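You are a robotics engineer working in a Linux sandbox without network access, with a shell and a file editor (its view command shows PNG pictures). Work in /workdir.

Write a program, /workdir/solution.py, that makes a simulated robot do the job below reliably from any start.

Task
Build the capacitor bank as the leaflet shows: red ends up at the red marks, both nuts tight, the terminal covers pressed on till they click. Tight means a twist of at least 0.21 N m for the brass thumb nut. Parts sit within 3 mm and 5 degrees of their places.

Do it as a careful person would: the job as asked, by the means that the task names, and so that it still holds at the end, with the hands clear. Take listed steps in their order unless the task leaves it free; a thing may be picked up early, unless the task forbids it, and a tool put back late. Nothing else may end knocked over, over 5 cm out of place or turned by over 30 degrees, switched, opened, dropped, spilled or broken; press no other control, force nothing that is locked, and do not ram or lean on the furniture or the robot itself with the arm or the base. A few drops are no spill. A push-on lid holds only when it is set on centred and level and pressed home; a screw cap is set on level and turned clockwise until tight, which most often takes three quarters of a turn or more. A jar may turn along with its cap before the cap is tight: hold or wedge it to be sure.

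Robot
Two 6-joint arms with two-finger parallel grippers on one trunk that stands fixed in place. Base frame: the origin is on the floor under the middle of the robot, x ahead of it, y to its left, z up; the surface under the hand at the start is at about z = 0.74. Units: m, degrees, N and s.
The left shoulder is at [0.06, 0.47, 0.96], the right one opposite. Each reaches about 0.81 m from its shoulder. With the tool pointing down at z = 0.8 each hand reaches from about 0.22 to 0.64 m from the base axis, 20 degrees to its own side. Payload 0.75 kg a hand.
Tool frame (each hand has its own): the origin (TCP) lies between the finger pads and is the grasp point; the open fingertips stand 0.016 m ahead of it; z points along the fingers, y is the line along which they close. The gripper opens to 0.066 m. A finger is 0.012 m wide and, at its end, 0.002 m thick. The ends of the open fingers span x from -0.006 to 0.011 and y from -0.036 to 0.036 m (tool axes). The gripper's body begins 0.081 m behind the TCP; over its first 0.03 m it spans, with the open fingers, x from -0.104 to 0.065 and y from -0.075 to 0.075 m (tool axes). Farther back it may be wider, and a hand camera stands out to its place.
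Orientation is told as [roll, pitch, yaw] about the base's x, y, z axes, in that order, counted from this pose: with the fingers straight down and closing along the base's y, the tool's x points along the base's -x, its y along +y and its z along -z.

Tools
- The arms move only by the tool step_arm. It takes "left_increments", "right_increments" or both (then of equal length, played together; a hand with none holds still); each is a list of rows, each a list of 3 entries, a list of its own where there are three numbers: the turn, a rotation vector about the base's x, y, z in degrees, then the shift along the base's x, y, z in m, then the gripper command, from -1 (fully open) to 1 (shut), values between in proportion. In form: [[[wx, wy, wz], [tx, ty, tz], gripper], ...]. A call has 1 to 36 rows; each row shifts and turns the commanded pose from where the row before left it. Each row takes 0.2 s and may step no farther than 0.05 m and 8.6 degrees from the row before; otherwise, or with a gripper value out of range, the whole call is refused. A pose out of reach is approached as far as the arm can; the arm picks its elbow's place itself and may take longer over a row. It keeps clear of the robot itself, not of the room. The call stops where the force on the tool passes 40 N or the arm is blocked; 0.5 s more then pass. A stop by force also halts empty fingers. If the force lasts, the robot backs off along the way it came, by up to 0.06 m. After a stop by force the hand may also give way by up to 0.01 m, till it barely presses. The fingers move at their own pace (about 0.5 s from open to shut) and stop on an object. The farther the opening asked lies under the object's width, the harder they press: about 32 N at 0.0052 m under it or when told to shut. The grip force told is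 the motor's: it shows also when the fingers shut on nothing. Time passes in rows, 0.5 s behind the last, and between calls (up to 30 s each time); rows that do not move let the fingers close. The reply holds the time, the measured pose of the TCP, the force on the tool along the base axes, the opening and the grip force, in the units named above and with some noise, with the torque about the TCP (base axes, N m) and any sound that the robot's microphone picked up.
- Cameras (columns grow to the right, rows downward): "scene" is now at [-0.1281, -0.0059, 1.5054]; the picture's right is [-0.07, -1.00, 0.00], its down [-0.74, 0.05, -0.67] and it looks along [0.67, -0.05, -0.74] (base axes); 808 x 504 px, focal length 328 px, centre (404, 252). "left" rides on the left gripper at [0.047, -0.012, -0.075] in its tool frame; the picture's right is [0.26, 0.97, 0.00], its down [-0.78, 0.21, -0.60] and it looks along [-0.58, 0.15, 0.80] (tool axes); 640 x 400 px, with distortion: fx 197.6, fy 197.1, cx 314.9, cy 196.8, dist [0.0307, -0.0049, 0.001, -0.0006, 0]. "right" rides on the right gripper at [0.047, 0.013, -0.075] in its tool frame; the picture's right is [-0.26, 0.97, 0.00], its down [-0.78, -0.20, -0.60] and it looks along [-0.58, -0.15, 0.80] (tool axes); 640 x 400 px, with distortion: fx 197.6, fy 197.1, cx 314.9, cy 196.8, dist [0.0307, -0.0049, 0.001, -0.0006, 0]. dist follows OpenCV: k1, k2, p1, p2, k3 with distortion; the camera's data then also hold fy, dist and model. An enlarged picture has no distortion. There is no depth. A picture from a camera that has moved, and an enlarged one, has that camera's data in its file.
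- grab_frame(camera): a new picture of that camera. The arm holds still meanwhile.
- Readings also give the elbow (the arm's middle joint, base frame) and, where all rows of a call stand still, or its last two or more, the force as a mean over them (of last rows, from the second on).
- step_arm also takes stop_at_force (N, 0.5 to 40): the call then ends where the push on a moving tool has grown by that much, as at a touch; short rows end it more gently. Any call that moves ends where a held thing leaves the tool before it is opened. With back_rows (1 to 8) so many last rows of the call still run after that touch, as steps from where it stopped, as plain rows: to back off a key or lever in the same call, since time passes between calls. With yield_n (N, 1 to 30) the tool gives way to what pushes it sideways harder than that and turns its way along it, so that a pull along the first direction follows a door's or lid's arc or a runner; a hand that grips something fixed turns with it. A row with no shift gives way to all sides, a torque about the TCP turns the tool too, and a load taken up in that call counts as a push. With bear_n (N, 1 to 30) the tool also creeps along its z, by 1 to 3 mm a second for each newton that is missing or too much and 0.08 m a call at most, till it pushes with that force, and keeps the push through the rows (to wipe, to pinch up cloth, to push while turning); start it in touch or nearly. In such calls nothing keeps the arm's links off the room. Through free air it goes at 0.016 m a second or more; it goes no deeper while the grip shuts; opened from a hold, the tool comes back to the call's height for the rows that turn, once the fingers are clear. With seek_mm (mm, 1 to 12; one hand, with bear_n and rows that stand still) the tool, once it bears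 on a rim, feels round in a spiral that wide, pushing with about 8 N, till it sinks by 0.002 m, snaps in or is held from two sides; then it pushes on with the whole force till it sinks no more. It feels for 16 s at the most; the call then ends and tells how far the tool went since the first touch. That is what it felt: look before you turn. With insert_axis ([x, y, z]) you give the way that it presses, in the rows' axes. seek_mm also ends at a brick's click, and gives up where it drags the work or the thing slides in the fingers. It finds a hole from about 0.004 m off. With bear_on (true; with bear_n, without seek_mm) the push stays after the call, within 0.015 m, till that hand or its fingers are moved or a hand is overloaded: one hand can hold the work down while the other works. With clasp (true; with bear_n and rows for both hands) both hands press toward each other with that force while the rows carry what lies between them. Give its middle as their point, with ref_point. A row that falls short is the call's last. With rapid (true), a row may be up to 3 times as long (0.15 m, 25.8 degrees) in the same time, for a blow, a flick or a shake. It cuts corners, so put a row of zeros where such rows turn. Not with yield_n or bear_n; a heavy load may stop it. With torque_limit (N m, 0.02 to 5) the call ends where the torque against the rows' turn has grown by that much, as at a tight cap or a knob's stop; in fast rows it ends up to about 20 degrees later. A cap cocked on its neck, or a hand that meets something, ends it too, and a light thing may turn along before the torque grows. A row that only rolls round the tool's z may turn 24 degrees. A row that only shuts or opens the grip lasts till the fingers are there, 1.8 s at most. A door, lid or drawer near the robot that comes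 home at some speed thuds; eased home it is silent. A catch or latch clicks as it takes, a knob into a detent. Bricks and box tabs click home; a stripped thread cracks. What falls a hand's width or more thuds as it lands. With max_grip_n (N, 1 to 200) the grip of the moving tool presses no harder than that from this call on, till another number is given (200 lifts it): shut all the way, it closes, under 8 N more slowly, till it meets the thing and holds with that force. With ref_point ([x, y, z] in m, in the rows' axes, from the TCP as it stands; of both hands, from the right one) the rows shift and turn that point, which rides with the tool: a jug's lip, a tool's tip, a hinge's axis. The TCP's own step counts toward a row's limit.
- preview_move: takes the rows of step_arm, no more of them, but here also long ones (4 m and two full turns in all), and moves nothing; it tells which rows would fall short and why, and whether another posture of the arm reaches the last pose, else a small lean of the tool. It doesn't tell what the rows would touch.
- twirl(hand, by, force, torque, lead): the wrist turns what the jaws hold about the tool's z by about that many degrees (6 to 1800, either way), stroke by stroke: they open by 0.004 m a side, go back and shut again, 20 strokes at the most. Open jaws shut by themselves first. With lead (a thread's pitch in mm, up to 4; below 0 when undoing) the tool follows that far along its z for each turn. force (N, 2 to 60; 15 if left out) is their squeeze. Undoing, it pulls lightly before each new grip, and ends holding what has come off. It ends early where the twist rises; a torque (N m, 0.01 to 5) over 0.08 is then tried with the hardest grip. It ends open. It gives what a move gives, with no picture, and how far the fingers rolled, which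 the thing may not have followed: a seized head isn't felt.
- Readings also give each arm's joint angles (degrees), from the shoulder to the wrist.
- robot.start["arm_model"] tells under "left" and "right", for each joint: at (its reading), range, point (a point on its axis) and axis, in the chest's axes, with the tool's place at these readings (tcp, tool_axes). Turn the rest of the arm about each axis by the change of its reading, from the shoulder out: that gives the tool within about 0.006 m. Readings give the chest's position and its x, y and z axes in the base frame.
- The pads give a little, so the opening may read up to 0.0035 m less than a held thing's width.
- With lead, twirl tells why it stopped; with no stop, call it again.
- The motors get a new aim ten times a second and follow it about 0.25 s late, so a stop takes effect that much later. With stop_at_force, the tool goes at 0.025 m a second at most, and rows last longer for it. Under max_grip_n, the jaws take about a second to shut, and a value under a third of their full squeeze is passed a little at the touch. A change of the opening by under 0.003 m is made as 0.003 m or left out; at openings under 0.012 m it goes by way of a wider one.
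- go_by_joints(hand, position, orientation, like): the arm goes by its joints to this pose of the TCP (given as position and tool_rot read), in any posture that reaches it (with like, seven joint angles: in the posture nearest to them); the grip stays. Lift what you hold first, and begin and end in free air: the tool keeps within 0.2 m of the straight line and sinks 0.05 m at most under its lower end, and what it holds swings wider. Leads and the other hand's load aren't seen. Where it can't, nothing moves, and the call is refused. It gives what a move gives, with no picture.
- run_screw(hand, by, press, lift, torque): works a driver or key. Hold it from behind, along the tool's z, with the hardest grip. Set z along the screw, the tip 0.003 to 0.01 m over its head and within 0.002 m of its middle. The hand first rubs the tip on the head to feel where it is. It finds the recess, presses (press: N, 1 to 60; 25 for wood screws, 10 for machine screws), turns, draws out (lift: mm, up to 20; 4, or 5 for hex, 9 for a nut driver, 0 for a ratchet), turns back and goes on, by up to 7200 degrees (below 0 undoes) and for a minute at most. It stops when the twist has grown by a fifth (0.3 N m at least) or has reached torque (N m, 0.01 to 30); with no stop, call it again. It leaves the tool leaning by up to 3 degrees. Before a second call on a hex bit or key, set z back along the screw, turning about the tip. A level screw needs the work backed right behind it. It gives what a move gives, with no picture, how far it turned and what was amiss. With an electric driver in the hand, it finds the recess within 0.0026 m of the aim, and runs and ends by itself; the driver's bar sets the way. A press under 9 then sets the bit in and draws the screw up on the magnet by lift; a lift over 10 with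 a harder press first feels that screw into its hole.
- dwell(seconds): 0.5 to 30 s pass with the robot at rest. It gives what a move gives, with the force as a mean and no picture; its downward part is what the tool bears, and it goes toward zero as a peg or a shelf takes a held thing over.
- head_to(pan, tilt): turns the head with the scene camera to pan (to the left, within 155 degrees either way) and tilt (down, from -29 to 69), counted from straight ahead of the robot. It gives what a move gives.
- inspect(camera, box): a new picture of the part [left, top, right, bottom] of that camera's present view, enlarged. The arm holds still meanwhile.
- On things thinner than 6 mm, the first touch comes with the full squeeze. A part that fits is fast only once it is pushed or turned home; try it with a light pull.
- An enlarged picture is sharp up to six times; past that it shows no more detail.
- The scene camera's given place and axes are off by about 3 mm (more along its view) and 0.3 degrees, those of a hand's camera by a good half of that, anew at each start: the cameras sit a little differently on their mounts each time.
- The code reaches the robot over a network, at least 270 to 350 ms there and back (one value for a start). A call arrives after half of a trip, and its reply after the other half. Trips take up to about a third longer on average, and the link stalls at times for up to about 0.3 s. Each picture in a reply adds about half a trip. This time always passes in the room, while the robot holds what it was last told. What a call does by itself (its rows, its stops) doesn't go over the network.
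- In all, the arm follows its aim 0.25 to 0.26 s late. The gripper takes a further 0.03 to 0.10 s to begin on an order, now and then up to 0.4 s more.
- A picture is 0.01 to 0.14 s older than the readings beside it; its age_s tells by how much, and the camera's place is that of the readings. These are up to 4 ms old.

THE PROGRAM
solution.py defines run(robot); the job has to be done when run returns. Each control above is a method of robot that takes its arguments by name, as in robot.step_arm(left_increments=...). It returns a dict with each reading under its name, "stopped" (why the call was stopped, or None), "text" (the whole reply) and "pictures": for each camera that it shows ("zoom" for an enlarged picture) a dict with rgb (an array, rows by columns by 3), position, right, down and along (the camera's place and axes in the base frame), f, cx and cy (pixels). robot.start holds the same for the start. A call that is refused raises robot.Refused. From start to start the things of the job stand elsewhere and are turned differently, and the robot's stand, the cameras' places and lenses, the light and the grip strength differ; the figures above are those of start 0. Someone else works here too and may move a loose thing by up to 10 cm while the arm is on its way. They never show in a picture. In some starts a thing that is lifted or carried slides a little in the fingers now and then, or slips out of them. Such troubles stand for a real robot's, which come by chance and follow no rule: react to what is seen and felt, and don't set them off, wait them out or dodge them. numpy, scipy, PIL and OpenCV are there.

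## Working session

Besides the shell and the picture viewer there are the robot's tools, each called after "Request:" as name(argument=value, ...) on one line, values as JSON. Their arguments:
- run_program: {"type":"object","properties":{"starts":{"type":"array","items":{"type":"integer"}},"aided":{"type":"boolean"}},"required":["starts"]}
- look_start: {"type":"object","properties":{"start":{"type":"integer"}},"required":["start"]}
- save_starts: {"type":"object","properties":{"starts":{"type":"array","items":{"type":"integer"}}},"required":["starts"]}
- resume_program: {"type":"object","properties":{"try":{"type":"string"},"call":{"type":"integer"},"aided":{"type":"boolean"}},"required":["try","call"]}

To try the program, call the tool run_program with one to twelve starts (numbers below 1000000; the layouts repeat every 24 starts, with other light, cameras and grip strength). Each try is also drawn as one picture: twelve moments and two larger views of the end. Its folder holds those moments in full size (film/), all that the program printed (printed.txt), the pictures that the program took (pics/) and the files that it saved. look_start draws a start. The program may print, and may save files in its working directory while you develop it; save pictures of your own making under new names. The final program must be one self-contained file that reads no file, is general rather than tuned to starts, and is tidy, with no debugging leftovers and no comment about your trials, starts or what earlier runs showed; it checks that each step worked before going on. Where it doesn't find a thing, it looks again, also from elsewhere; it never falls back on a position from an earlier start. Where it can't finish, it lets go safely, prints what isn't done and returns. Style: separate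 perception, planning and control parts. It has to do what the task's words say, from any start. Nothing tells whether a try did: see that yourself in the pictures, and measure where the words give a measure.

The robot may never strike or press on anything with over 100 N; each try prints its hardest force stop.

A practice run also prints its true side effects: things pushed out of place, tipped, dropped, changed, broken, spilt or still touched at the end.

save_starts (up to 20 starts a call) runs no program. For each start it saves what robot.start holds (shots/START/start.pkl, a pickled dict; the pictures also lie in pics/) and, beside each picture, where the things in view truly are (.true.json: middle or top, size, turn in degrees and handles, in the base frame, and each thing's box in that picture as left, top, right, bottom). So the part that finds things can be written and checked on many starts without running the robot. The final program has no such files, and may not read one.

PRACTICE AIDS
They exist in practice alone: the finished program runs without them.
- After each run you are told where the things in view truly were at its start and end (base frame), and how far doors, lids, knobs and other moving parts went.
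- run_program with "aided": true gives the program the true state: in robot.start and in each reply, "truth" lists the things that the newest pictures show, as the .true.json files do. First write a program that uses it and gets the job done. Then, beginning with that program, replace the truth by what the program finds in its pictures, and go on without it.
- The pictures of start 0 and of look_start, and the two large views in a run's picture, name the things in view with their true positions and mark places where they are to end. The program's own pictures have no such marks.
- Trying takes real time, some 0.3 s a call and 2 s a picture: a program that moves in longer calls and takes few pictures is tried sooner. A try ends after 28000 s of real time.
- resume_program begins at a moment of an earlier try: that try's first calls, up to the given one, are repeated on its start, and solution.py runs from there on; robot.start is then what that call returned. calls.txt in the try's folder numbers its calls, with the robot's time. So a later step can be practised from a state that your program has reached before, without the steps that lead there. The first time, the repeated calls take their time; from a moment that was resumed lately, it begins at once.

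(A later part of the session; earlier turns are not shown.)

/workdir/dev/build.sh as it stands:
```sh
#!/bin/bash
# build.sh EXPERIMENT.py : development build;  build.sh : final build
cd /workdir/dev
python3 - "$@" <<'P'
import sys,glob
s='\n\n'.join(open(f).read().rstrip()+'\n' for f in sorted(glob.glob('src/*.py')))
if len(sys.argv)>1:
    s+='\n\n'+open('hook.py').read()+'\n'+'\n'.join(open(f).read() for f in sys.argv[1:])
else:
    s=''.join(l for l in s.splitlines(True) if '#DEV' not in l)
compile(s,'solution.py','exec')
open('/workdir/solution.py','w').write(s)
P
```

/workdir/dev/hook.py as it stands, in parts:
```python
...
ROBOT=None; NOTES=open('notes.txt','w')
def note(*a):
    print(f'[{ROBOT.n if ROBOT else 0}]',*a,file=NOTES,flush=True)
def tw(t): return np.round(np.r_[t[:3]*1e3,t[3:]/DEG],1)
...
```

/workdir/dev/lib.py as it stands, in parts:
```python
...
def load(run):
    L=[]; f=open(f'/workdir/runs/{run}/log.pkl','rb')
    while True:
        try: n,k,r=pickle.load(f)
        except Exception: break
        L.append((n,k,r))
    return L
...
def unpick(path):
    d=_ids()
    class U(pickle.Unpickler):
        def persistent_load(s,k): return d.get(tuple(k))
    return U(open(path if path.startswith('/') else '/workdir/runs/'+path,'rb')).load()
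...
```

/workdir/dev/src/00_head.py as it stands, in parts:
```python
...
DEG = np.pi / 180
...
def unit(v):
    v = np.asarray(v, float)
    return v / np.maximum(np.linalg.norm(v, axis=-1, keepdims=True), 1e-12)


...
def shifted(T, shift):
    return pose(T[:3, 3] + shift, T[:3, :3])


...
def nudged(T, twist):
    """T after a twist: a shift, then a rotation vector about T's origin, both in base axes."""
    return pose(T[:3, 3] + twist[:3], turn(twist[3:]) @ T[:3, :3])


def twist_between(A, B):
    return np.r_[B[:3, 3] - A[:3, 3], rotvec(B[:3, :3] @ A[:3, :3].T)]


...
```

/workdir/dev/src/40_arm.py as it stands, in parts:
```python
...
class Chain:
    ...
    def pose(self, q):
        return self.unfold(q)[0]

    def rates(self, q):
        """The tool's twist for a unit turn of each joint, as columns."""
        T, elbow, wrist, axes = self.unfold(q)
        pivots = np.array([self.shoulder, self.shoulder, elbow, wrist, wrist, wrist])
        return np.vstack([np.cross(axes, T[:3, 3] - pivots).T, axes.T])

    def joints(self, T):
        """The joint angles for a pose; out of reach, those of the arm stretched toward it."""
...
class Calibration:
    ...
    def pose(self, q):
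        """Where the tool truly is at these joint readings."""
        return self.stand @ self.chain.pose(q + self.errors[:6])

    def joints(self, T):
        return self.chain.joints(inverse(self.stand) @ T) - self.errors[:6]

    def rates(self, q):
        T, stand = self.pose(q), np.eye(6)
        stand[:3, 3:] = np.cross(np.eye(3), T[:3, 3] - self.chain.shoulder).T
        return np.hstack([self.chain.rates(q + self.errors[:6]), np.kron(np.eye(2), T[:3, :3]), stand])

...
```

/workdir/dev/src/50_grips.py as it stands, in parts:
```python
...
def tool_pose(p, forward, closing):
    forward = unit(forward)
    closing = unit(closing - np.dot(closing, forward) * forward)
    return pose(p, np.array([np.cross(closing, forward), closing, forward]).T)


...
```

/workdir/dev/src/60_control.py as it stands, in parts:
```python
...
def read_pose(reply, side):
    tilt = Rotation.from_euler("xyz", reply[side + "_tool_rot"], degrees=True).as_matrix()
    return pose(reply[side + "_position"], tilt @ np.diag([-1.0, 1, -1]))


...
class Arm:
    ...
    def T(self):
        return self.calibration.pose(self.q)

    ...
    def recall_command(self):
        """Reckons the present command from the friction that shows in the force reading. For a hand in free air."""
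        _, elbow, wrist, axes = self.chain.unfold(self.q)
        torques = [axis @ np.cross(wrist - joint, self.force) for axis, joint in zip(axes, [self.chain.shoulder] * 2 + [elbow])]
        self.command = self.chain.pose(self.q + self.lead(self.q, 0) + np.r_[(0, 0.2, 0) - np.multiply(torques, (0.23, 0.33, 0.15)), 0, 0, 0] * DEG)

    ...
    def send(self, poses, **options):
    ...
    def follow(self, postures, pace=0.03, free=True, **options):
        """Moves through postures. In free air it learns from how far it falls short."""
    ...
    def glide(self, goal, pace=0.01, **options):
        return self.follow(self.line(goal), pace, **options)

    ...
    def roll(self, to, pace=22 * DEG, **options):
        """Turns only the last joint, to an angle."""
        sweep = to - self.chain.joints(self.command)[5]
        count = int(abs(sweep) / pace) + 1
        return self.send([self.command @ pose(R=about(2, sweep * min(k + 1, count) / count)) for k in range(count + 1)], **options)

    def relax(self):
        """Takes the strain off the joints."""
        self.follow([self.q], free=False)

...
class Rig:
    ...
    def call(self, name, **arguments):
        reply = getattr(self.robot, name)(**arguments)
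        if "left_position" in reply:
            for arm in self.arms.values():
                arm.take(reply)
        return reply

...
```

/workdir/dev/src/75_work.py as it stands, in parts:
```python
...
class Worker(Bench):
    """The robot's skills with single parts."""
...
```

```bash
cd /workdir/dev; ./nt 022_start1 lean | grep -v -e '^left' -e '^chest' -e 'sight right' -e 'sight left' -e ' down ' | cut -c1-150 | sed -n '1,170p'
```

```text
[720] lean 0.06375063081212622
[721] travel right 3 [0.6 1.1 1.1 0.5 -0.3 0.2] q [6.29 20.6 114.98 -0.95 45.47 -3.55]
[722] bearings right 0.89 38 [-0.1 0.4 0 0.1 0.1 0]
[729] grasp nut 26.1 [3.2 0.6 0.4] [0.8 0.2 0.2 0 -0.4 0]
[732] travel right 2 [-1 -1.8 1.2 0.1 0.5 0] q [20.88 20.52 89.62 -1.48 71.31 19.76]
[733] bearings right 0.74 483 [-0.5 -0.4 1.2 0 0 0]
[735] bring 0.012 [0.7 -0.7 0.5]
[736] bearings right 0.76 465 [-0.3 0.2 0 0 0 0]
[738] bring 0.005 [0.1 -0.6 0.7]
[739] line 0.020000000000000004 [-0.2 -0.5 -0.8] [-0.1 0 0]
[740] sink 3.0 [0 0] [-0.5 0.1 16.6 -0.1 0.2 0]
[741] sink 3.0 [0 0] [-0.6 0.5 13.7 0.1 0 -0.1]
[742] sink 3.0 [0 0] [-0.6 0.3 12.1 0.1 0.1 -0.1]
[743] sink 3.0 [0 0] [-0.6 0.2 10.4 0.1 0.1 -0.1]
[744] sink 3.0 [0 0] [-0.7 0 9.2 0.1 0.2 -0.1]
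[745] sink 3.0 [0 0] [-0.6 0 9.1 0.1 0.1 -0.1]
[746] sink 4.2 [-0.4 0] [-0.6 -0.1 9 0.1 0 -0.1]
[747] sink 5.4 [-0.5 -0.1] [-0.5 -0.1 8.9 0.2 -0.3 -0.1]
[748] sink 6.6 [-0.5 -0.1] [-0.4 0 9 0.3 -0.3 -0.1]
[749] bearings right 0.76 458 [-0.6 -0.3 0 0.1 -0.1 0]
[750] held at [0 -0.2 8.5 0.1 -0.2 -0.2]
[754] bearings right 0.69 483 [-0.5 -0.2 0.5 0 -0.2 -0.1]
[755] seated at [0 -0.2 8 0.6 0.3 0.1] trim [-0.01 -0.26 -0.2 0.15 -0.09 -0.13 0.05 -0.18 0.17 0.15 -0.09 -0.13]
[755] ===== nut 1 on t=1308 real=122
[755] lean 29.961636680852358
[756] travel right 3 [-0.1 0.1 -0.3 0.4 0 0] q [21.3 17.09 130.07 -43.78 48.13 131.7]
[757] bearings right 0.00 0 [0 0 0 0 0 0]
[764] grasp nut 26.4 [-2.5 -1.3 6.3] [0.4 -0.4 0 0.2 -0.3 -0.1]
[767] travel right 2 [-2 -0.6 -3.5 -0.9 0.1 -0.3] q [53.59 49.23 46.32 -7.21 56.69 9.45]
[768] bearings right 0.71 244 [-0.3 0 -1.2 -0.2 -0.7 -0.1]
[770] bring 0.012 [-3.2 -0.9 -2.9]
[771] bearings right 0.72 278 [-0.3 0.3 -0.1 -0.1 -0.1 0]
[773] bring 0.005 [-1.5 -2.1 -1.1]
[774] line 0.020000000000000004 [-1.3 -1.6 -2.9] [-0.5 0.1 0]
[775] line 0.020000000000000004 [0.6 1.7 3.6] [0.2 -0.4 -0.1]
[776] line 0.020000000000000004 [-1 -0.1 -2.8] [0 0.1 0]
[777] line 0.020000000000000004 [-0.2 -1.1 -1.8] [-0.3 0.1 -0.1]
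[778] line 0.020000000000000004 [0.1 -0.3 -0.3] [-0.2 -0.1 -0.1]
[779] sink 3.0 [0 0] [-0.3 1.4 18.8 0.2 -0.1 0.3]
[780] sink 3.0 [0 0] [-0.2 1.5 18.8 0.2 -0.1 0.3]
[781] sink 4.2 [-0.1 1.1] [0.2 2.2 18.7 0.4 -0.2 0.3]
[782] sink 5.4 [0.1 1.8] [1.4 4.3 18.8 0.7 -0.3 0.3]
[783] sink 6.6 [1 3.6] [2.4 5.7 18.9 0.9 -0.3 0.3]
[784] bearings right 0.76 272 [-0.2 -0.4 0 0 -0.5 0]
[785] held at [2.2 5.4 19 0.7 -0.1 0.2]
[787] bearings right 0.77 264 [0.2 -0.2 -0.2 -0.2 -0.4 -0.2]
[789] line 0.020000000000000004 [0.7 0.9 0.6] [0.2 0 0.1]
[790] line 0.020000000000000004 [-0.2 1.2 0.7] [0.4 0.3 0]
[791] line 0.020000000000000004 [-0.7 0.8 -0.3] [0.3 0.3 0.4]
[792] line 0.020000000000000004 [0.2 0.3 0.6] [-0.1 -0.2 0.2]
[793] sink 3.0 [0 0] [0 0.2 19 0.1 -0.2 -0.1]
[794] sink 3.0 [0 0] [0.1 0.3 18.9 0.1 -0.2 -0.1]
[795] sink 4.2 [0.1 0.2] [0.2 0.4 18.9 0.1 -0.2 -0.1]
[796] sink 5.4 [0.2 0.4] [0.9 1.7 19 0.3 -0.4 0]
[797] sink 6.6 [0.7 1.3] [1.2 2 19 0.3 -0.5 -0.1]
[798] bearings right 0.78 277 [-0.6 0.1 -0.2 0.1 -0.3 0.1]
[799] held at [0.8 2.8 19 0.4 -0.7 0]
[801] bearings right 0.76 269 [0.2 -0.5 0 -0.1 -0.4 -0.1]
[803] line 0.020000000000000004 [1 -0.8 2.5] [0.2 0 0]
[804] line 0.020000000000000004 [-0.7 -0.6 -2.6] [-0.4 0.2 -0.1]
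[805] sink 3.0 [0 0] [0.8 1 18.3 0 -0.3 -0.1]
[806] sink 4.2 [0.5 0.7] [0.3 0.8 17.8 0.3 -0.3 -0.1]
[807] sink 5.4 [0.4 0.8] [0.4 1.1 17.8 0.1 -0.2 0]
[808] sink 6.6 [0.4 1] [0.6 1.8 18.2 0.2 -0.4 0]
[809] bearings right 0.77 276 [-0.9 0.1 0.2 0.2 -0.2 0.2]
[810] held at [0.1 0.3 18.3 -1.9 2.1 -0.1]
[812] bearings right 0.76 267 [0.1 -0.4 0.1 0 -0.4 0]
[814] line 0.020000000000000004 [0.5 1.1 0.2] [-0.1 0 -0.1]
[815] line 0.020000000000000004 [1.2 1.4 1.2] [0.1 -0.3 -0.1]
[816] line 0.020000000000000004 [0.4 0.2 0.5] [-0.2 0 -0.1]
[817] sink 3.0 [0 0] [0.1 0 18.8 -0.1 -0.1 0]
[818] sink 3.0 [0 0] [0.7 0.5 19 0.1 -0.4 0]
[819] sink 4.2 [0.5 0.3] [0.8 0.7 18.9 0.1 -0.4 0]
[820] sink 5.4 [0.7 0.6] [0.9 0.9 18.9 0.2 -0.4 0]
[821] sink 6.6 [0.8 0.8] [1.1 1.7 18.7 0.4 -0.5 -0.1]
[822] bearings right 0.79 263 [0.2 0.5 -0.2 -0.1 -0.3 -0.2]
[823] held at [1.9 2.7 19 0.2 -0.3 0]
[825] bearings right 0.76 249 [0.1 -0.2 0 0 -0.3 -0.1]
[827] line 0.020000000000000004 [0.3 -1.4 0.6] [-0.1 -0.2 0]
[828] line 0.020000000000000004 [0.4 0.6 2.8] [0.3 0.1 -0.2]
[829] line 0.020000000000000004 [-0.4 0.2 -1.8] [-0.2 0.3 0.1]
[830] sink 3.0 [0 0] [0.7 0.8 18 0 0 0.1]
[831] sink 4.2 [0.5 0.5] [1.5 1.2 17.5 0.3 -0.4 0.2]
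[832] sink 5.4 [1.2 1] [1.5 1.2 17.6 0.3 -0.3 0.1]
[833] sink 6.6 [1.4 1.2] [1.5 1.3 17.6 0.4 -0.2 0.2]
[834] bearings right 0.78 277 [-0.4 -0.1 0.1 0.1 -0.2 -0.1]
[835] held at [-0.7 0.1 17.9 -3.6 3.5 0.1]
[837] bearings right 0.76 269 [0 -0.3 -0.1 0.1 -0.3 0]
[839] line 0.020000000000000004 [0.3 0.7 -0.2] [-0.1 0.2 0]
[840] line 0.020000000000000004 [1.2 1.1 2.3] [0 0 -0.1]
[841] line 0.020000000000000004 [0.4 0.4 0.9] [-0.3 0.1 0.1]
[842] sink 3.0 [0 0] [-0.1 0.3 18.7 -0.2 0.1 0.2]
[843] sink 3.0 [0 0] [1.2 1.3 19.1 0.6 -0.6 0.3]
[844] sink 4.2 [0.8 0.9] [1.5 1.4 19.1 0.3 -0.1 0.2]
[845] sink 5.4 [1.3 1.3] [2.2 2 19.1 0.6 -0.4 0.2]
[846] sink 6.6 [1.9 1.8] [2.5 3.2 19.2 0.5 -0.2 0.2]
[847] bearings right 0.79 251 [-0.3 -0.1 -0.2 0 -0.1 -0.1]
[848] held at [5.1 2.7 19.3 0.5 -0.5 0]
[850] bearings right 0.83 235 [0 -0.2 0.2 0 -0.1 -0.1]
[852] line 0.020000000000000004 [0.7 0.5 1.4] [0.1 -0.1 0]
[853] line 0.020000000000000004 [0.2 -0.4 0.3] [-0.2 0.1 0]
[854] sink 3.0 [0 0] [0 -0.3 18.8 0 -0.1 0]
[855] sink 3.0 [0 0] [0 -0.3 18.7 0 -0.1 -0.1]
[856] sink 4.2 [0 -0.2] [0.2 0 18.8 0.1 -0.2 -0.1]
[857] sink 5.4 [0.1 -0.1] [0.3 0.2 18.8 0.2 -0.2 0.1]
[858] sink 6.6 [0.2 0.1] [0.5 0.4 19 0.2 -0.2 0.1]
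[859] bearings right 0.73 262 [-0.2 0.1 -0.1 0 -0.2 -0.1]
[860] held at [-0.1 2.6 18.9 0.2 -0.2 0]
[862] bearings right 0.80 248 [-0.1 -0.2 0.2 -0.1 0 -0.2]
[864] line 0.020000000000000004 [-0.5 1.3 1.7] [-0.2 0.2 -0.1]
[865] line 0.020000000000000004 [-0.7 -0.5 -0.7] [-0.4 0.4 -0.1]
[866] line 0.020000000000000004 [-0.8 -0.7 -1] [-0.4 0.4 -0.1]
[867] line 0.020000000000000004 [-0.5 0.8 0.2] [-0.2 0 0.2]
[868] line 0.020000000000000004 [-0.3 1 0] [0 -0.1 0.2]
[869] sink 3.0 [0 0] [-0.1 -0.2 17.8 -0.1 -0.3 -0.2]
[870] sink 3.0 [0 0] [-0.4 0 16.8 -0.1 -0.1 -0.2]
[871] sink 3.0 [0 0] [-0.1 0.2 16.5 0.1 -0.1 -0.3]
[872] sink 4.2 [-0.1 0.1] [0.1 0.3 15.9 0.1 -0.2 -0.4]
[873] sink 5.4 [0.1 0.2] [0.1 0.3 13.7 0.1 -0.1 -0.3]
[874] sink 3.0 [0.1 0.2] [0.1 0.3 13.5 0.1 -0.1 -0.4]
[875] sink 4.2 [0.1 0.3] [0.2 0.6 13.4 0.1 -0.2 -0.3]
[876] sink 5.4 [0.2 0.5] [0.1 0.2 11.2 0.1 -0.1 -0.3]
[877] sink 3.0 [0.2 0.5] [0.1 0.3 10.8 0.1 -0.1 -0.3]
[878] sink 4.2 [0.1 0.4] [-0.2 0.9 10.1 0.1 -0.1 -0.3]
[879] sink 3.0 [0.1 0.4] [-0.1 0.6 9.5 0 -0.2 -0.3]
[880] sink 3.0 [0.1 0.4] [-0.2 0.7 8.5 -0.1 -0.1 -0.1]
[881] sink 3.0 [0.1 0.4] [-0.1 0.7 8.5 -0.1 -0.1 -0.1]
[882] sink 4.2 [0 0.6] [-0.1 0.7 8.4 0 -0.2 -0.1]
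[883] sink 5.4 [-0.1 0.7] [-0.1 0.8 8.4 0 -0.2 -0.2]
[884] sink 6.6 [-0.1 0.8] [0.1 0.8 8.3 0 -0.3 -0.1]
[885] bearings right 0.59 315 [-0.5 -0.1 -0.2 0.1 -0.1 0.1]
[886] held at [-1.3 -1.3 8.5 -0.2 0.1 -0.1]
[890] bearings right 0.69 235 [-1.8 -0.7 -0.5 -0.2 -0.1 0.1]
[891] seated at [-1.1 -1.1 7.8 -0.2 -0.5 -0.1] trim [-0.16 -0.25 0.03 0.02 -0.2 0.01 0.01 -0.47 0.22 0.02 -0.2 0.01]
[891] ===== nut 2 on t=1489 real=640
[891] reach right 0.0
[892] travel right 2 [0.9 -0.8 -0.6 -0.1 -0.5 -0.2] q [21.19 20.93 88.87 -1.6 71.38 -0.39]
[893] bearings right 0.71 496 [1.4 2.1 0.7 0.2 0.3 -0.2]
[897] bearings right 0.80 451 [0.6 0.5 0.6 -0.2 0.3 0]
[899] straddle [-0.4 -0.1 2.6 0.1 -0.1 0]
[900] straddle [1.3 0.7 2.2 0.2 -0.7 0.1]
[901] straddle [1.3 0.8 0.3 0.2 -0.6 0.1]
[903] shut 26.700000000000003
[904] rolled [21.05 23.63 92.99 -1.28 64.38 154.5] [10.3 5 0.8] [-0.08 -0.03 0.04]
[906] bearings right 0.82 403 [0.8 -0.7 0 0.3 0.2 0]
[907] HEIGHT 7.100949859994432
[908] straddle [1.2 -0.8 0.4 0.1 -0.6 0]
[909] shut 26.700000000000003
[910] rolled [21.14 23.55 93.1 -1.38 64.31 154.64] [6.2 1.4 -0.5] [-0.07 0.43 0]
[912] bearings right 0.82 403 [0.8 -0.3 -0.3 0.2 0.2 0.1]
[913] HEIGHT 5.88642476976442
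[914] straddle [1.5 -0.4 1.9 0.2 -0.5 -0.1]
[915] shut 27.0
[916] rolled [21.08 23.51 93.07 -1.19 64.23 154.2] [4.6 2.1 -0.1] [-0.07 0.09 0.1]
[918] bearings right 0.82 411 [0.2 0 0 0 0.1 0.1]
[919] HEIGHT 4.641351220800005
[920] straddle [1.7 -0.5 3.2 0.4 -0.5 -0.3]
[921] straddle [1.2 0 1.4 0.4 -0.3 -0.3]
[923] shut 27.3
[924] rolled [21.07 23.74 93.25 -1.23 64.15 154.41] [1.6 0.4 1.2] [-0.03 0.01 0.05]
[926] bearings right 0.81 419 [0.3 0 0.3 0.1 0 0.1]
[927] HEIGHT 4.043385384447595
[928] straddle [0.2 -1 1.9 0.3 -0.1 -0.3]
[929] shut 27.3
[930] rolled [21.07 23.65 93.32 -1.39 64.2 154.18] [0.1 1.7 0.5] [-0.07 -0.13 0.14]
[932] bearings right 0.81 417 [0.1 0 0 0 0 0]
[933] HEIGHT 2.9728723900027676
[934] straddle [0.3 -0.5 2.7 0.3 -0.2 -0.3]
[935] straddle [-0.7 0.1 0.1 0.2 0 -0.1]
[937] shut 27.3
```

```bash
cd /workdir/dev; ./nt 022_start1 '\[937\]' | grep -v -e '^left' -e '^chest' -e 'sight right' -e 'sight left' -e ' down ' -e shut | cut -c1-130; cat an11.py; python3 - <<'E'
exec(open('/workdir/dev/lib.py').read())
L=load('022_start1')
t=L[0][2]['t']; out=[]
for i,(n,k,r) in enumerate(L[1:],721):
    if 't' in r: out.append((i,n,round(r['t']-t,1),round(r['real'],1),round(r.get('right_grip_width',0)*1e3))); t=r['t']
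print([o for o in out if 721<=o[0]<=745 or 892<=o[0]<=912])
E
```

```text
[938] rolled [21.11 23.86 93.67 -1.41 64.86 154.53] [6.8 2.4 3.8] [0.02 0.29 0.03]
[940] bearings right 0.81 411 [3.5 0.8 0 -0.1 0 0.6]
[941] HEIGHT 1.5420624240154446
[942] straddle [1 -0.9 -1.5 0 0.1 -0.2]
[943] straddle [-1 -0.3 -2.5 -0.4 0.3 0.3]
[944] straddle [-1 -0.3 -2.6 -0.4 0.2 0.3]
[945] straddle [-1.2 -0.3 -2.7 -0.4 0.2 0.3]
[949] rolled [21.74 23.77 94.22 -2.7 63.72 154.34] [1.9 0.7 -0.2] [-0.14 0.24 0.14]
[951] bearings right 0.83 405 [0.7 -0.6 0 0.1 0.1 0.2]
[952] HEIGHT 0.6325127842666811
[953] straddle [-1.6 -2.2 -2.5 -1.4 0.1 1]
[954] straddle [-1.9 -1.2 -2.3 -1.4 0.2 1.1]
[955] straddle [-0.6 -0.2 -2.4 -0.8 0 0.7]
[956] straddle [-0.4 -0.3 -2.3 -0.9 -0.1 0.8]
[960] rolled [21.54 23.71 94.11 -2.23 63.9 32.65] [0.5 -0.1 0.2] [-0.36 0.32 0.16]
[962] bearings right 0.86 424 [0.3 0.2 0.3 0 0 0.1]
[963] HEIGHT 0.459695589542064
[963] reach left 1.5
[964] travel left 1 [-0.7 -1.2 2.1 0.1 0 0.1] q [-44.1 55.19 26.81 -3.42 97.64 -1.46]
[965] bearings left 0.81 225 [-1.9 0.2 0.7 0.4 -0.3 1]
[969] bearings left 0.87 209 [0.2 0.2 0.2 0 0.1 0.2]
[971] straddle [-1.9 0.1 1.1 -0.3 0.9 0.2]
[972] straddle [-2.1 -0.1 -3.5 -0.4 1 0.2]
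[973] straddle [-1.1 -0.7 -3.9 -0.5 0.7 0.2]
[974] straddle [0.5 -0.4 0.5 -0.3 0.1 0.1]
[977] rolled [-43.73 54.19 36.84 -3.73 87.98 154.65] [7.2 -7.4 0.1] [-0.11 -0.21 0.09]
[979] bearings left 0.83 610 [0.2 -0.8 0.3 0.2 0.1 0.1]
[980] HEIGHT 7.486731056596474
[981] straddle [1.5 -1.2 8.5 -0.6 -0.3 0.1]
[982] straddle [-1 1.5 -2.6 0.1 0.4 0.1]
[983] straddle [0.8 0 2.6 -0.2 0 0.1]
[984] straddle [-0.5 -0.2 -0.3 -0.1 0.2 0]
[987] rolled [-43.89 53.5 38.16 -3.65 87.4 154.92] [12.9 -12.9 0.5] [0.38 0.35 0.01]
[989] bearings left 0.86 603 [1.1 -0.1 0.3 0.1 0.1 -0.2]
[990] HEIGHT 6.689324141487263
[991] straddle [1.2 -0.8 10.8 -1 -0.8 0.1]
[992] straddle [-0.2 0.9 1.5 -0.2 0 0.1]
[995] rolled [-43.99 53.77 37.69 -4.02 88.87 154.94] [-17.7 14.8 -0.2] [-0.14 -0.21 0.07]
[997] bearings left 0.81 611 [2.8 -0.5 0.1 0 0 -0.5]
[998] HEIGHT 5.476901883890828
[999] straddle [2.4 0.3 9.7 -1 -0.8 0.2]
[1000] straddle [0.1 -0.3 4.5 -0.3 -0.4 0]
[1001] straddle [-0.1 1 -2.2 0.4 0 0]
[1002] straddle [0.1 -0.5 1.6 0 0 0]
[1005] rolled [-44.16 54.92 36.11 -3.85 90.38 154.99] [11.1 -13 5] [0.28 0.13 0.05]
[1007] bearings left 0.81 601 [2.4 -0.1 0 0 0.1 -0.4]
[1008] HEIGHT 4.885914007616399
[1009] straddle [1.3 -0.3 3.5 -0.4 -0.4 0.1]
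[1010] straddle [-0.6 0.3 -2.2 -0.1 0.2 0.1]
[1011] straddle [-0.5 1.4 -2.9 0 0.4 0.2]
[1012] straddle [-0.6 0.4 -2.6 0.1 0.1 0]
[1016] rolled [-44.39 54.84 35.76 -3.63 91.23 154.62] [3.7 -6 2.5] [-0.16 -0.23 0.09]
[1018] bearings left 0.81 607 [2.3 -0.1 0.3 0.1 0 -0.4]
[1019] HEIGHT 3.6464959802344765
[1020] straddle [1.7 1.3 6.8 0.2 -0.1 0.1]
[1021] straddle [-1.7 1.2 -0.7 0.5 0.5 0]
[1022] straddle [1.3 -1.8 5.7 -0.4 -0.4 0]
[1023] straddle [0.2 -0.3 -0.2 0 0 0]
[1026] rolled [-44.29 54.67 36.63 -3.64 89.85 154.69] [17 -17.6 7.3] [0.45 0.23 0.04]
[1028] bearings left 0.81 603 [0.4 -0.4 0 0 0.1 -0.1]
[1029] HEIGHT 2.086199479998996
[1030] straddle [-0.1 0 -2.3 0.1 0.1 0]
[1031] straddle [0 0 -2.1 0 0 0]
[1032] straddle [0.9 0.1 1.4 -0.1 -0.1 0.1]
[1035] rolled [-44.21 54.45 37.06 -3.92 89.51 154.59] [20.2 -20.7 5.8] [0.1 0.26 0.05]
[1037] bearings left 0.79 596 [0.2 -0.1 0.2 0 0.1 0]
[1038] HEIGHT 1.3064512299129083
[1039] straddle [2.1 -0.2 6.8 -0.3 -0.4 0.1]
[1040] straddle [-0.6 1.2 -4.4 0.4 0.3 0]
[1041] straddle [-0.6 1.2 -4.3 0.4 0.3 0]
[1042] straddle [-0.5 0 -3 0.1 0.3 0]
[1046] rolled [-44.07 54.25 37.91 -3.64 88.03 130.21] [21.6 -20.7 3.2] [0.34 0.37 0.11]
[1048] bearings left 0.82 636 [0.2 0.2 -0.3 -0.1 0.1 0]
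[1049] HEIGHT 1.433060816710019
[1050] straddle [1.9 -1.5 3.6 -0.6 -0.5 0.1]
[1051] straddle [1 -1.6 -0.7 -0.5 0 0.1]
[1052] straddle [2.4 -2.2 4.2 -0.6 -0.2 0.1]
[1053] straddle [0.7 -1.8 4.8 -0.5 -0.4 0]
[1057] ! step_arm stopped in row 14 (left hand): the force on the tool passed its limit at 40 N (the readings are from after the s
[1057] rolled [-43.92 54.39 38.11 -3.18 87.54 115.09] [8.9 -7.5 7.3] [0.19 0.22 -0.25]
[1059] bearings left 0.84 295 [0 0.1 0.3 0 -0.1 0]
[1060] HEIGHT 0.3146671838835102
exec(open('/workdir/dev/lib.py').read())
L=load(sys.argv[1]); a,b=int(sys.argv[2]),int(sys.argv[3]); side=sys.argv[4] if len(sys.argv)>4 else 'right'
ch=Chain((0.06,-0.47 if side=='right' else 0.47,0.96)); last=None
for i,(n,k,r) in enumerate(L):
    if side+'_position' not in r: continue
    T=read_pose(r,side); q=ch.joints(T)
    if n=='step_arm' and side+'_increments' in k and a<=i<=b:
        C=ch.pose(last)
        for w,t,g in k[side+'_increments']: C=nudged(C,np.r_[t,np.array(w)*DEG])
        tau=ch.rates(q).T@np.r_[r[side+'_force'],r[side+'_ft_torque']]
        f=lambda v:' '.join(f'{x:5.2f}' for x in v)
        if np.abs(q-last).max()<8*DEG: print(i,len(k[side+'_increments']),'c',f((ch.joints(C)-last)/DEG),'| m',f((q-last)/DEG),'| t',' '.join(f'{x:4.1f}' for x in tau[:3]),f(tau[3:]))
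        else: print(i,'far',np.sign(q-last).astype(int),'| t',f(tau))
    last=q
[(721, 'step_arm', 6.1, 3.5, 42), (724, 'step_arm', 3.0, 1.1, 42), (726, 'step_arm', 2.0, 0.8, 42), (727, 'step_arm', 1.3, 0.7, 42), (728, 'step_arm', 1.3, 0.7, 42), (729, 'step_arm', 1.7, 1.5, 26), (730, 'step_arm', 2.5, 2.6, 26), (732, 'step_arm', 4.6, 4.4, 26), (735, 'step_arm', 3.4, 2.0, 26), (738, 'step_arm', 3.0, 1.5, 26), (739, 'step_arm', 1.3, 1.2, 26), (740, 'step_arm', 1.3, 2.7, 26), (741, 'step_arm', 1.5, 8.2, 26), (742, 'step_arm', 1.3, 3.4, 26), (743, 'step_arm', 1.1, 6.7, 26), (744, 'step_arm', 1.2, 7.4, 26), (745, 'step_arm', 1.1, 7.0, 26), (892, 'step_arm', 5.6, 2.3, 38), (895, 'step_arm', 3.3, 1.1, 38), (896, 'step_arm', 1.3, 0.7, 38), (899, 'step_arm', 4.1, 1.4, 38), (900, 'step_arm', 1.4, 0.8, 38), (901, 'step_arm', 1.1, 0.6, 38), (902, 'step_arm', 1.2, 0.6, 38), (903, 'step_arm', 1.9, 7.6, 27), (904, 'step_arm', 4.0, 24.1, 27), (905, 'step_arm', 1.7, 5.0, 39), (908, 'step_arm', 5.5, 2.4, 39), (909, 'step_arm', 1.9, 7.6, 27), (910, 'step_arm', 4.1, 24.8, 27), (911, 'step_arm', 2.1, 7.6, 39)]
```

```bash
cd /workdir/dev; cat > an16.py <<'E'
exec(open('/workdir/dev/lib.py').read())
# an16 RUN STATE side a b : command (as reckoned from the saved state) - q, and torques
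L=load(sys.argv[1]); n0,B=unpick(sys.argv[2]); side=sys.argv[3]; a,b=int(sys.argv[4]),int(sys.argv[5]); arm=B.rig.arms[side]; ch=arm.chain; C=arm.command
f=lambda v,d=2:' '.join(f'{x:5.{d}f}' for x in v); last=arm.q; D=[]
for i,(n,k,r) in enumerate(L[1:],n0+1):
    if n=='step_arm' and side+'_increments' in k:
        q=ch.joints(read_pose(r,side))
        for w,t,g in k[side+'_increments']: C=nudged(C,np.r_[t,np.array(w)*DEG])
        if r['stopped']: break
        tau=ch.rates(q).T@np.r_[r[side+'_force'],r[side+'_ft_torque']]; e=(ch.joints(C)-q)/DEG; D.append(np.r_[e,tau,q/DEG])
        if a<=i<=b: print(i,'%2d'%len(k[side+'_increments']),'e',f(e),'| dq',f((q-last)[:5]/DEG),'| t',f(tau[:3],1),f(tau[3:]),round(r[side+'_grip_width']*1e3))
        last=q
D=np.array(D); D=D[-int(sys.argv[6]):] if len(sys.argv)>6 else D
for j in range(6):
    s,c=np.polyfit(D[:,j],D[:,6+j],1); print(j,'Nm/deg',round(s,3),'neutral',round(-c/s,2),'res',np.std(D[:,6+j]-s*D[:,j]-c).round(2),'sd e',D[:,j].std().round(2))
E
python3 an16.py 022_start1 019_start1/state_720.pkl left 964 1012; python3 an16.py 022_start1 019_start1/state_720.pkl right 774 784 | head -12;  python3 an16.py 022_start1 019_start1/state_720.pkl right 0 0 45
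```

```text
964 23 e  0.11 -1.08 -0.06 -0.21 -0.29  0.13 | dq -55.01 90.36 -90.75 -0.21 -1.06 | t  -0.2   3.8   6.3  0.07  6.28 -0.01 39
967  8 e  0.40 -3.34  0.57 -0.51 -0.60  0.58 | dq  0.36 -0.17  5.55  0.02 -5.15 | t   0.0  -2.9  -6.6 -0.08 -6.47 -0.03 39
968  3 e  0.24 -1.82  0.32 -0.54 -0.14  0.42 | dq -0.00 -0.22  1.89 -0.39 -2.35 | t   0.1  -3.8  -5.2 -0.03 -3.87 -0.06 39
971  9 e  0.18 -1.83 -0.88  0.23  0.31 -0.40 | dq  0.06  0.01  1.20 -0.76 -0.45 | t  -0.7   4.2   4.7 -0.06  2.99  0.03 39
972  2 e -0.15 -1.99 -0.57  0.54  0.19  0.06 | dq  0.02 -0.03  0.93 -0.13 -0.94 | t   0.4  -3.7  -6.2 -0.18 -5.09 -0.07 39
973  3 e -0.22 -2.13 -1.45  0.70  0.56 -0.18 | dq -0.04  0.08 -0.06  0.18 -0.29 | t   0.2   2.5   1.5  0.09  0.25  0.01 39
974  1 e -0.26 -2.01 -1.18  0.49  0.46 -0.10 | dq -0.05 -0.02 -0.81  0.54  0.57 | t   0.2   5.2   5.0  0.12  2.73 -0.06 39
975  1 e  0.15 -1.89 -0.89  0.31  0.60 -0.13 | dq -0.04 -0.14  0.21  0.04 -0.20 | t   0.1  -4.1  -6.6 -0.09 -5.41  0.01 39
976  3 e  0.10 -1.96 -0.72  0.26  0.43 -0.07 | dq  0.05  0.07 -0.16  0.04  0.18 | t   0.1  -0.6  -1.4  0.03 -1.46 -0.02 27
977 16 e  0.08 -1.39 -1.99  0.11  1.45  0.35 | dq  0.02 -0.58  1.27  0.15 -1.03 | t   0.0  -1.1  -2.4 -0.01 -2.29 -0.07 27
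978  3 e  0.09 -1.35 -2.00  0.12  1.41  0.07 | dq -0.01 -0.04  0.01 -0.00  0.04 | t   0.8   1.4   0.5  0.29 -0.39  0.00 39
981 16 e  0.08 -1.41 -0.48  0.29  0.21 -0.55 | dq  0.01  0.06 -1.51 -0.17  1.20 | t  -1.0   2.5   3.4 -0.27  2.48  0.05 39
982  3 e  0.11 -0.67 -1.09  0.29  0.77  0.04 | dq  0.01 -0.04  2.18  0.02 -1.16 | t  -0.6   0.4   1.2 -0.23  1.10 -0.07 39
983  2 e  0.10 -0.89 -0.50  0.23  0.10  0.04 | dq  0.01  0.31 -1.59  0.01  0.84 | t  -0.5   4.0   7.1  0.01  6.06 -0.05 39
984  2 e -0.23 -1.85 -0.80  0.46  0.52 -0.14 | dq -0.09 -0.11  0.77 -0.05 -0.52 | t   1.0  -3.9  -6.6  0.14 -5.35 -0.02 39
985  1 e  0.13 -2.05 -0.62  0.38  0.34 -0.24 | dq -0.02  0.05 -0.11 -0.00  0.08 | t  -0.6   2.4   1.9 -0.07  0.63 -0.01 39
986  3 e  0.01 -2.20 -0.25  0.29  0.16 -0.24 | dq  0.11  0.15 -0.37  0.09  0.18 | t   0.1   4.8   6.6  0.09  4.83 -0.01 27
987 16 e  0.20 -1.13 -2.19  0.09  1.39  0.08 | dq -0.19 -1.08  1.95  0.19 -1.23 | t   0.0  -1.2  -3.4 -0.05 -3.13 -0.04 27
988  3 e  0.20 -1.26 -1.86  0.05  1.06  0.10 | dq -0.00  0.13 -0.33  0.05  0.33 | t  -0.1   4.2   4.6  0.11  2.64 -0.05 39
991 16 e  0.10 -1.14 -0.49  0.30  0.14 -0.42 | dq  0.10 -0.12 -1.38 -0.26  0.93 | t  -0.3  -1.4  -1.2 -0.16 -0.49  0.04 39
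992  2 e  0.08 -0.26 -1.70  0.33  0.81 -0.04 | dq  0.03  0.81  0.19 -0.02  0.12 | t  -1.2   4.5   7.7 -0.23  6.40  0.00 39
993  4 e  0.12 -1.90 -0.47  0.34  0.27 -0.01 | dq -0.01  0.08 -0.47  0.00  0.38 | t  -0.1  -2.5  -4.8 -0.18 -4.21 -0.03 39
994  3 e  0.08 -1.58 -1.27  0.30  0.88 -0.09 | dq  0.04 -0.32  0.80  0.05 -0.61 | t   0.5  -5.1  -7.9 -0.04 -6.22  0.01 27
995 16 e  0.33 -1.26 -2.00  0.48  0.57  0.06 | dq -0.25 -0.32  0.72 -0.18  0.32 | t  -1.2   1.7   4.6 -0.27  4.35 -0.05 27
996  3 e  0.07 -1.26 -1.94  0.33  1.30 -0.24 | dq  0.26 -0.00 -0.06  0.15 -0.73 | t  -0.6   4.8   5.2 -0.01  3.10 -0.03 39
999 16 e  0.10 -1.07 -1.02  0.38  0.54 -0.36 | dq -0.02 -0.18 -0.92 -0.05  0.77 | t   0.1   1.7   2.5  0.11  1.89  0.04 39
1000  2 e -0.18  0.11 -1.55  0.27  0.83  0.04 | dq -0.26  0.73 -0.42  0.16  0.50 | t   0.5  -2.8  -1.8  0.15 -0.31 -0.01 39
1001  2 e  0.11 -0.23 -1.73  0.12  0.90 -0.24 | dq -0.00  0.68 -0.03  0.21  0.04 | t  -0.6   4.5   7.7 -0.09  6.47  0.04 39
1002  2 e  0.13 -1.81 -1.05  0.23  0.45 -0.13 | dq -0.01  0.12 -0.95 -0.22  0.60 | t  -0.9   4.6   5.5 -0.03  3.71 -0.01 39
1003  1 e  0.10 -1.65 -1.68  0.22  1.09 -0.17 | dq  0.02 -0.01  0.67 -0.00 -0.44 | t   0.2  -1.7  -4.2  0.02 -4.07 -0.02 39
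1004  3 e  0.00 -1.75 -1.32  0.22  0.60 -0.24 | dq  0.10  0.10 -0.36 -0.00  0.49 | t  -0.3   4.0   5.6  0.04  4.19  0.02 27
1005 16 e  0.26 -1.47 -1.82  0.31  0.33  0.01 | dq -0.26 -0.28  0.50 -0.08  0.27 | t  -0.6  -4.0  -4.7 -0.28 -3.09 -0.07 27
1006  3 e  0.24 -1.47 -1.81  0.10  0.99 -0.14 | dq  0.02  0.01 -0.01  0.21 -0.66 | t  -0.1  -1.8  -3.9 -0.24 -3.47 -0.05 39
1009 16 e  0.10 -1.34 -1.35  0.35  0.71 -0.55 | dq  0.14 -0.14 -0.45 -0.25  0.27 | t  -0.5  -4.0  -5.8 -0.24 -4.45  0.04 39
1010  3 e  0.12 -0.14 -1.50  0.28  0.98  0.03 | dq -0.01  0.27  0.57 -0.24 -0.18 | t  -0.2  -0.6   1.3  0.04  1.93 -0.04 39
1011  1 e  0.04 -0.05 -2.06  0.34  1.19 -0.04 | dq  0.08  0.08 -0.01 -0.00  0.16 | t  -0.8   3.9   6.8 -0.02  5.68  0.00 39
1012  2 e -0.18 -0.06 -2.24  0.29  1.40 -0.07 | dq -0.17  0.07 -0.18  0.27 -0.01 | t  -0.3   4.5   7.7 -0.03  6.40 -0.05 39
0 Nm/deg -1.75 neutral 0.01 res 0.41 sd e 0.13
1 Nm/deg 0.501 neutral -1.38 res 3.29 sd e 0.63
2 Nm/deg -1.101 neutral -1.39 res 4.72 sd e 0.62
3 Nm/deg -0.044 neutral -0.91 res 0.13 sd e 0.19
4 Nm/deg 0.072 neutral 6.34 res 3.75 sd e 0.44
5 Nm/deg -0.106 neutral -0.24 res 0.03 sd e 0.23
774  2 e -0.03 -1.87 -0.17  0.39 -0.29 -0.32 | dq -0.01 -0.13  1.34 -0.07 -1.72 | t  -0.1  -3.1  -6.5 -0.16 -4.52  0.03 26
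775  3 e -0.11 -2.02 -0.51  0.46 -0.55 -0.39 | dq  0.07  0.03 -0.99 -0.07  0.07 | t  -1.0   4.6   6.2  0.06  3.86  0.03 26
776  3 e -0.26 -1.96 -0.43  0.48  0.03 -0.48 | dq -0.07 -0.02  1.10  0.30 -0.61 | t   1.3  -2.2  -4.6  0.05 -3.25 -0.06 26
777  3 e  0.00 -2.06 -0.91  0.38 -0.31 -0.33 | dq -0.06  0.07 -0.39 -0.15  0.54 | t  -0.9   4.6   5.6  0.11  3.13  0.03 26
778  2 e -0.08 -1.97 -0.32  0.58 -0.59 -0.46 | dq  0.02 -0.01 -0.20 -0.04  0.02 | t  -0.4   1.2   0.2  0.00 -0.15  0.03 26
779  7 e -0.05 -0.61  0.06  0.14 -0.44 -0.00 | dq  0.00  0.05  0.18  0.41 -0.60 | t  -0.4  -2.6  -0.4 -0.01  0.92  0.06 26
780  1 e -0.06 -0.60  0.20  0.13 -0.60  0.01 | dq -0.00  0.04 -0.08  0.00  0.04 | t  -0.5  -3.3  -1.1 -0.11  0.53  0.05 26
781  1 e -0.04 -0.32 -0.55  0.28 -0.25 -0.07 | dq -0.02  0.02  0.04  0.09 -0.27 | t  -0.0  -1.5   1.6 -0.07  2.32 -0.04 26
782  1 e -0.07 -0.62 -0.14  0.39 -0.53 -0.22 | dq  0.02  0.56 -1.01  0.05  0.24 | t  -0.1   2.8   7.0  0.11  5.23 -0.02 26
783  1 e -0.03 -0.29 -0.61  0.33 -0.19 -0.16 | dq -0.03  0.32 -0.57  0.13  0.03 | t  -0.7   1.3   6.1 -0.08  5.03 -0.03 26
0 Nm/deg -1.785 neutral -0.01 res 0.48 sd e 0.13
1 Nm/deg -1.729 neutral -1.71 res 2.21 sd e 0.91
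0 Nm/deg -1.254 neutral 0.02 res 0.32 sd e 0.12
1 Nm/deg -1.565 neutral -1.51 res 0.83 sd e 0.27
2 Nm/deg 0.074 neutral 22.19 res 1.98 sd e 0.12
3 Nm/deg -0.039 neutral -0.65 res 0.13 sd e 0.22
4 Nm/deg -1.32 neutral -0.22 res 0.88 sd e 0.32
5 Nm/deg -0.082 neutral -0.03 res 0.05 sd e 0.39
```

```bash
cd /workdir/dev; cat > exp13.py <<'E'
def job(robot):
    B=Worker(robot); rig=B.rig; arm=rig.left
    def show(label,r=None):
        note(label,'q',arm.q/DEG,'e',(arm.chain.joints(arm.command)-arm.q)/DEG,'F',arm.force,'p',tw(twist_between(arm.command,arm.chain.pose(arm.q))))
    def rolls():
        for to in (-150,-60,30,120,30,-60,-150,0):
            arm.roll(to*DEG); show(f' roll {to}')
    def sync():
        C=arm.command; e=Rotation.from_matrix(C[:3,:3]@np.diag([-1.0,1,-1])).as_euler('xyz',degrees=True)
        t=ROBOT.t; r=rig.call('go_by_joints',hand=arm.side,position=C[:3,3].tolist(),orientation=e.tolist()); show(f'sync {ROBOT.t-t:.1f}')
        arm.send([arm.command]*3); show('still')
    show('start'); note(arm.command)
    out=unit(np.array([.41,-.41,0]))
    goal=tool_pose(arm.chain.shoulder*(1,1,0)+0.578*out+Z*0.93,-Z,np.cross(Z,out))
    arm.follow([arm.calibration.joints(goal)]); arm.relax(); show('there')
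    rolls(); sync(); rolls(); sync()
    r=arm.glide(shifted(arm.T,-0.03*out),stop_at_force=0.5); show('stopped'); arm.recall_command(); show('recalled')
    arm.glide(goal); arm.relax(); show('there'); rolls(); sync(); rolls()
    r=arm.roll(100*DEG,pace=5*DEG,torque_limit=0.02); show('torque stop'); arm.send([arm.command]*3); show('still'); rolls()
E
./build.sh exp13.py
```

```text
(no output)
```

Request:
run_program(starts=[1])

```text
start 1: the program ran to its end; ended at 115 s after 53 calls; force stops 0; side effects: none; picture: runs/023_start1/film.png
truly, at the start (base frame, m): capacitor cell middle [0.312, 0.274, 0.763], turned 149.0 degrees; capacitor cell middle [0.471, 0.228, 0.792], turned 74.0 degrees; capacitor cell middle [0.384, 0.044, 0.763], turned 109.0 degrees; capacitor cell middle [0.395, 0.152, 0.792], turned 102.0 degrees; capacitor cell middle [0.678, 0.145, 0.763], turned -29.0 degrees; capacitor cell middle [0.547, 0.228, 0.792], turned 130.0 degrees; link bar middle [0.329, -0.117, 0.756], turned 5.0 degrees; link bar middle [0.333, -0.168, 0.756], turned 2.0 degrees; link bar middle [0.337, -0.22, 0.756], turned 4.0 degrees; link bar middle [0.341, -0.272, 0.756], turned 6.0 degrees; link bar middle [0.344, -0.324, 0.756], turned 3.0 degrees; cell spacer middle [0.565, -0.13, 0.759], turned -93.0 degrees; clamp bar middle [0.642, -0.134, 0.761], turned -93.0 degrees; red terminal middle [0.665, -0.42, 0.756], turned -38.0 degrees; white terminal middle [0.575, -0.433, 0.756], turned 63.0 degrees; red terminal cover middle [0.505, -0.394, 0.751], turned 80.0 degrees
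truly, at the end (base frame, m): capacitor cell middle [0.312, 0.274, 0.763], turned 149.0 degrees; capacitor cell middle [0.471, 0.228, 0.792], turned 74.0 degrees; capacitor cell middle [0.384, 0.044, 0.763], turned 109.0 degrees; capacitor cell middle [0.395, 0.152, 0.792], turned 102.0 degrees; capacitor cell middle [0.678, 0.145, 0.763], turned -29.0 degrees; capacitor cell middle [0.547, 0.228, 0.792], turned 130.0 degrees; link bar middle [0.329, -0.117, 0.756], turned 5.0 degrees; link bar middle [0.333, -0.168, 0.756], turned 2.0 degrees; link bar middle [0.337, -0.22, 0.756], turned 4.0 degrees; link bar middle [0.341, -0.272, 0.756], turned 6.0 degrees; link bar middle [0.344, -0.324, 0.756], turned 3.0 degrees; cell spacer middle [0.565, -0.13, 0.759], turned -93.0 degrees; clamp bar middle [0.642, -0.134, 0.761], turned -93.0 degrees; red terminal middle [0.665, -0.42, 0.756], turned -38.0 degrees; white terminal middle [0.575, -0.433, 0.756], turned 63.0 degrees; red terminal cover middle [0.505, -0.394, 0.751], turned 80.0 degrees
```

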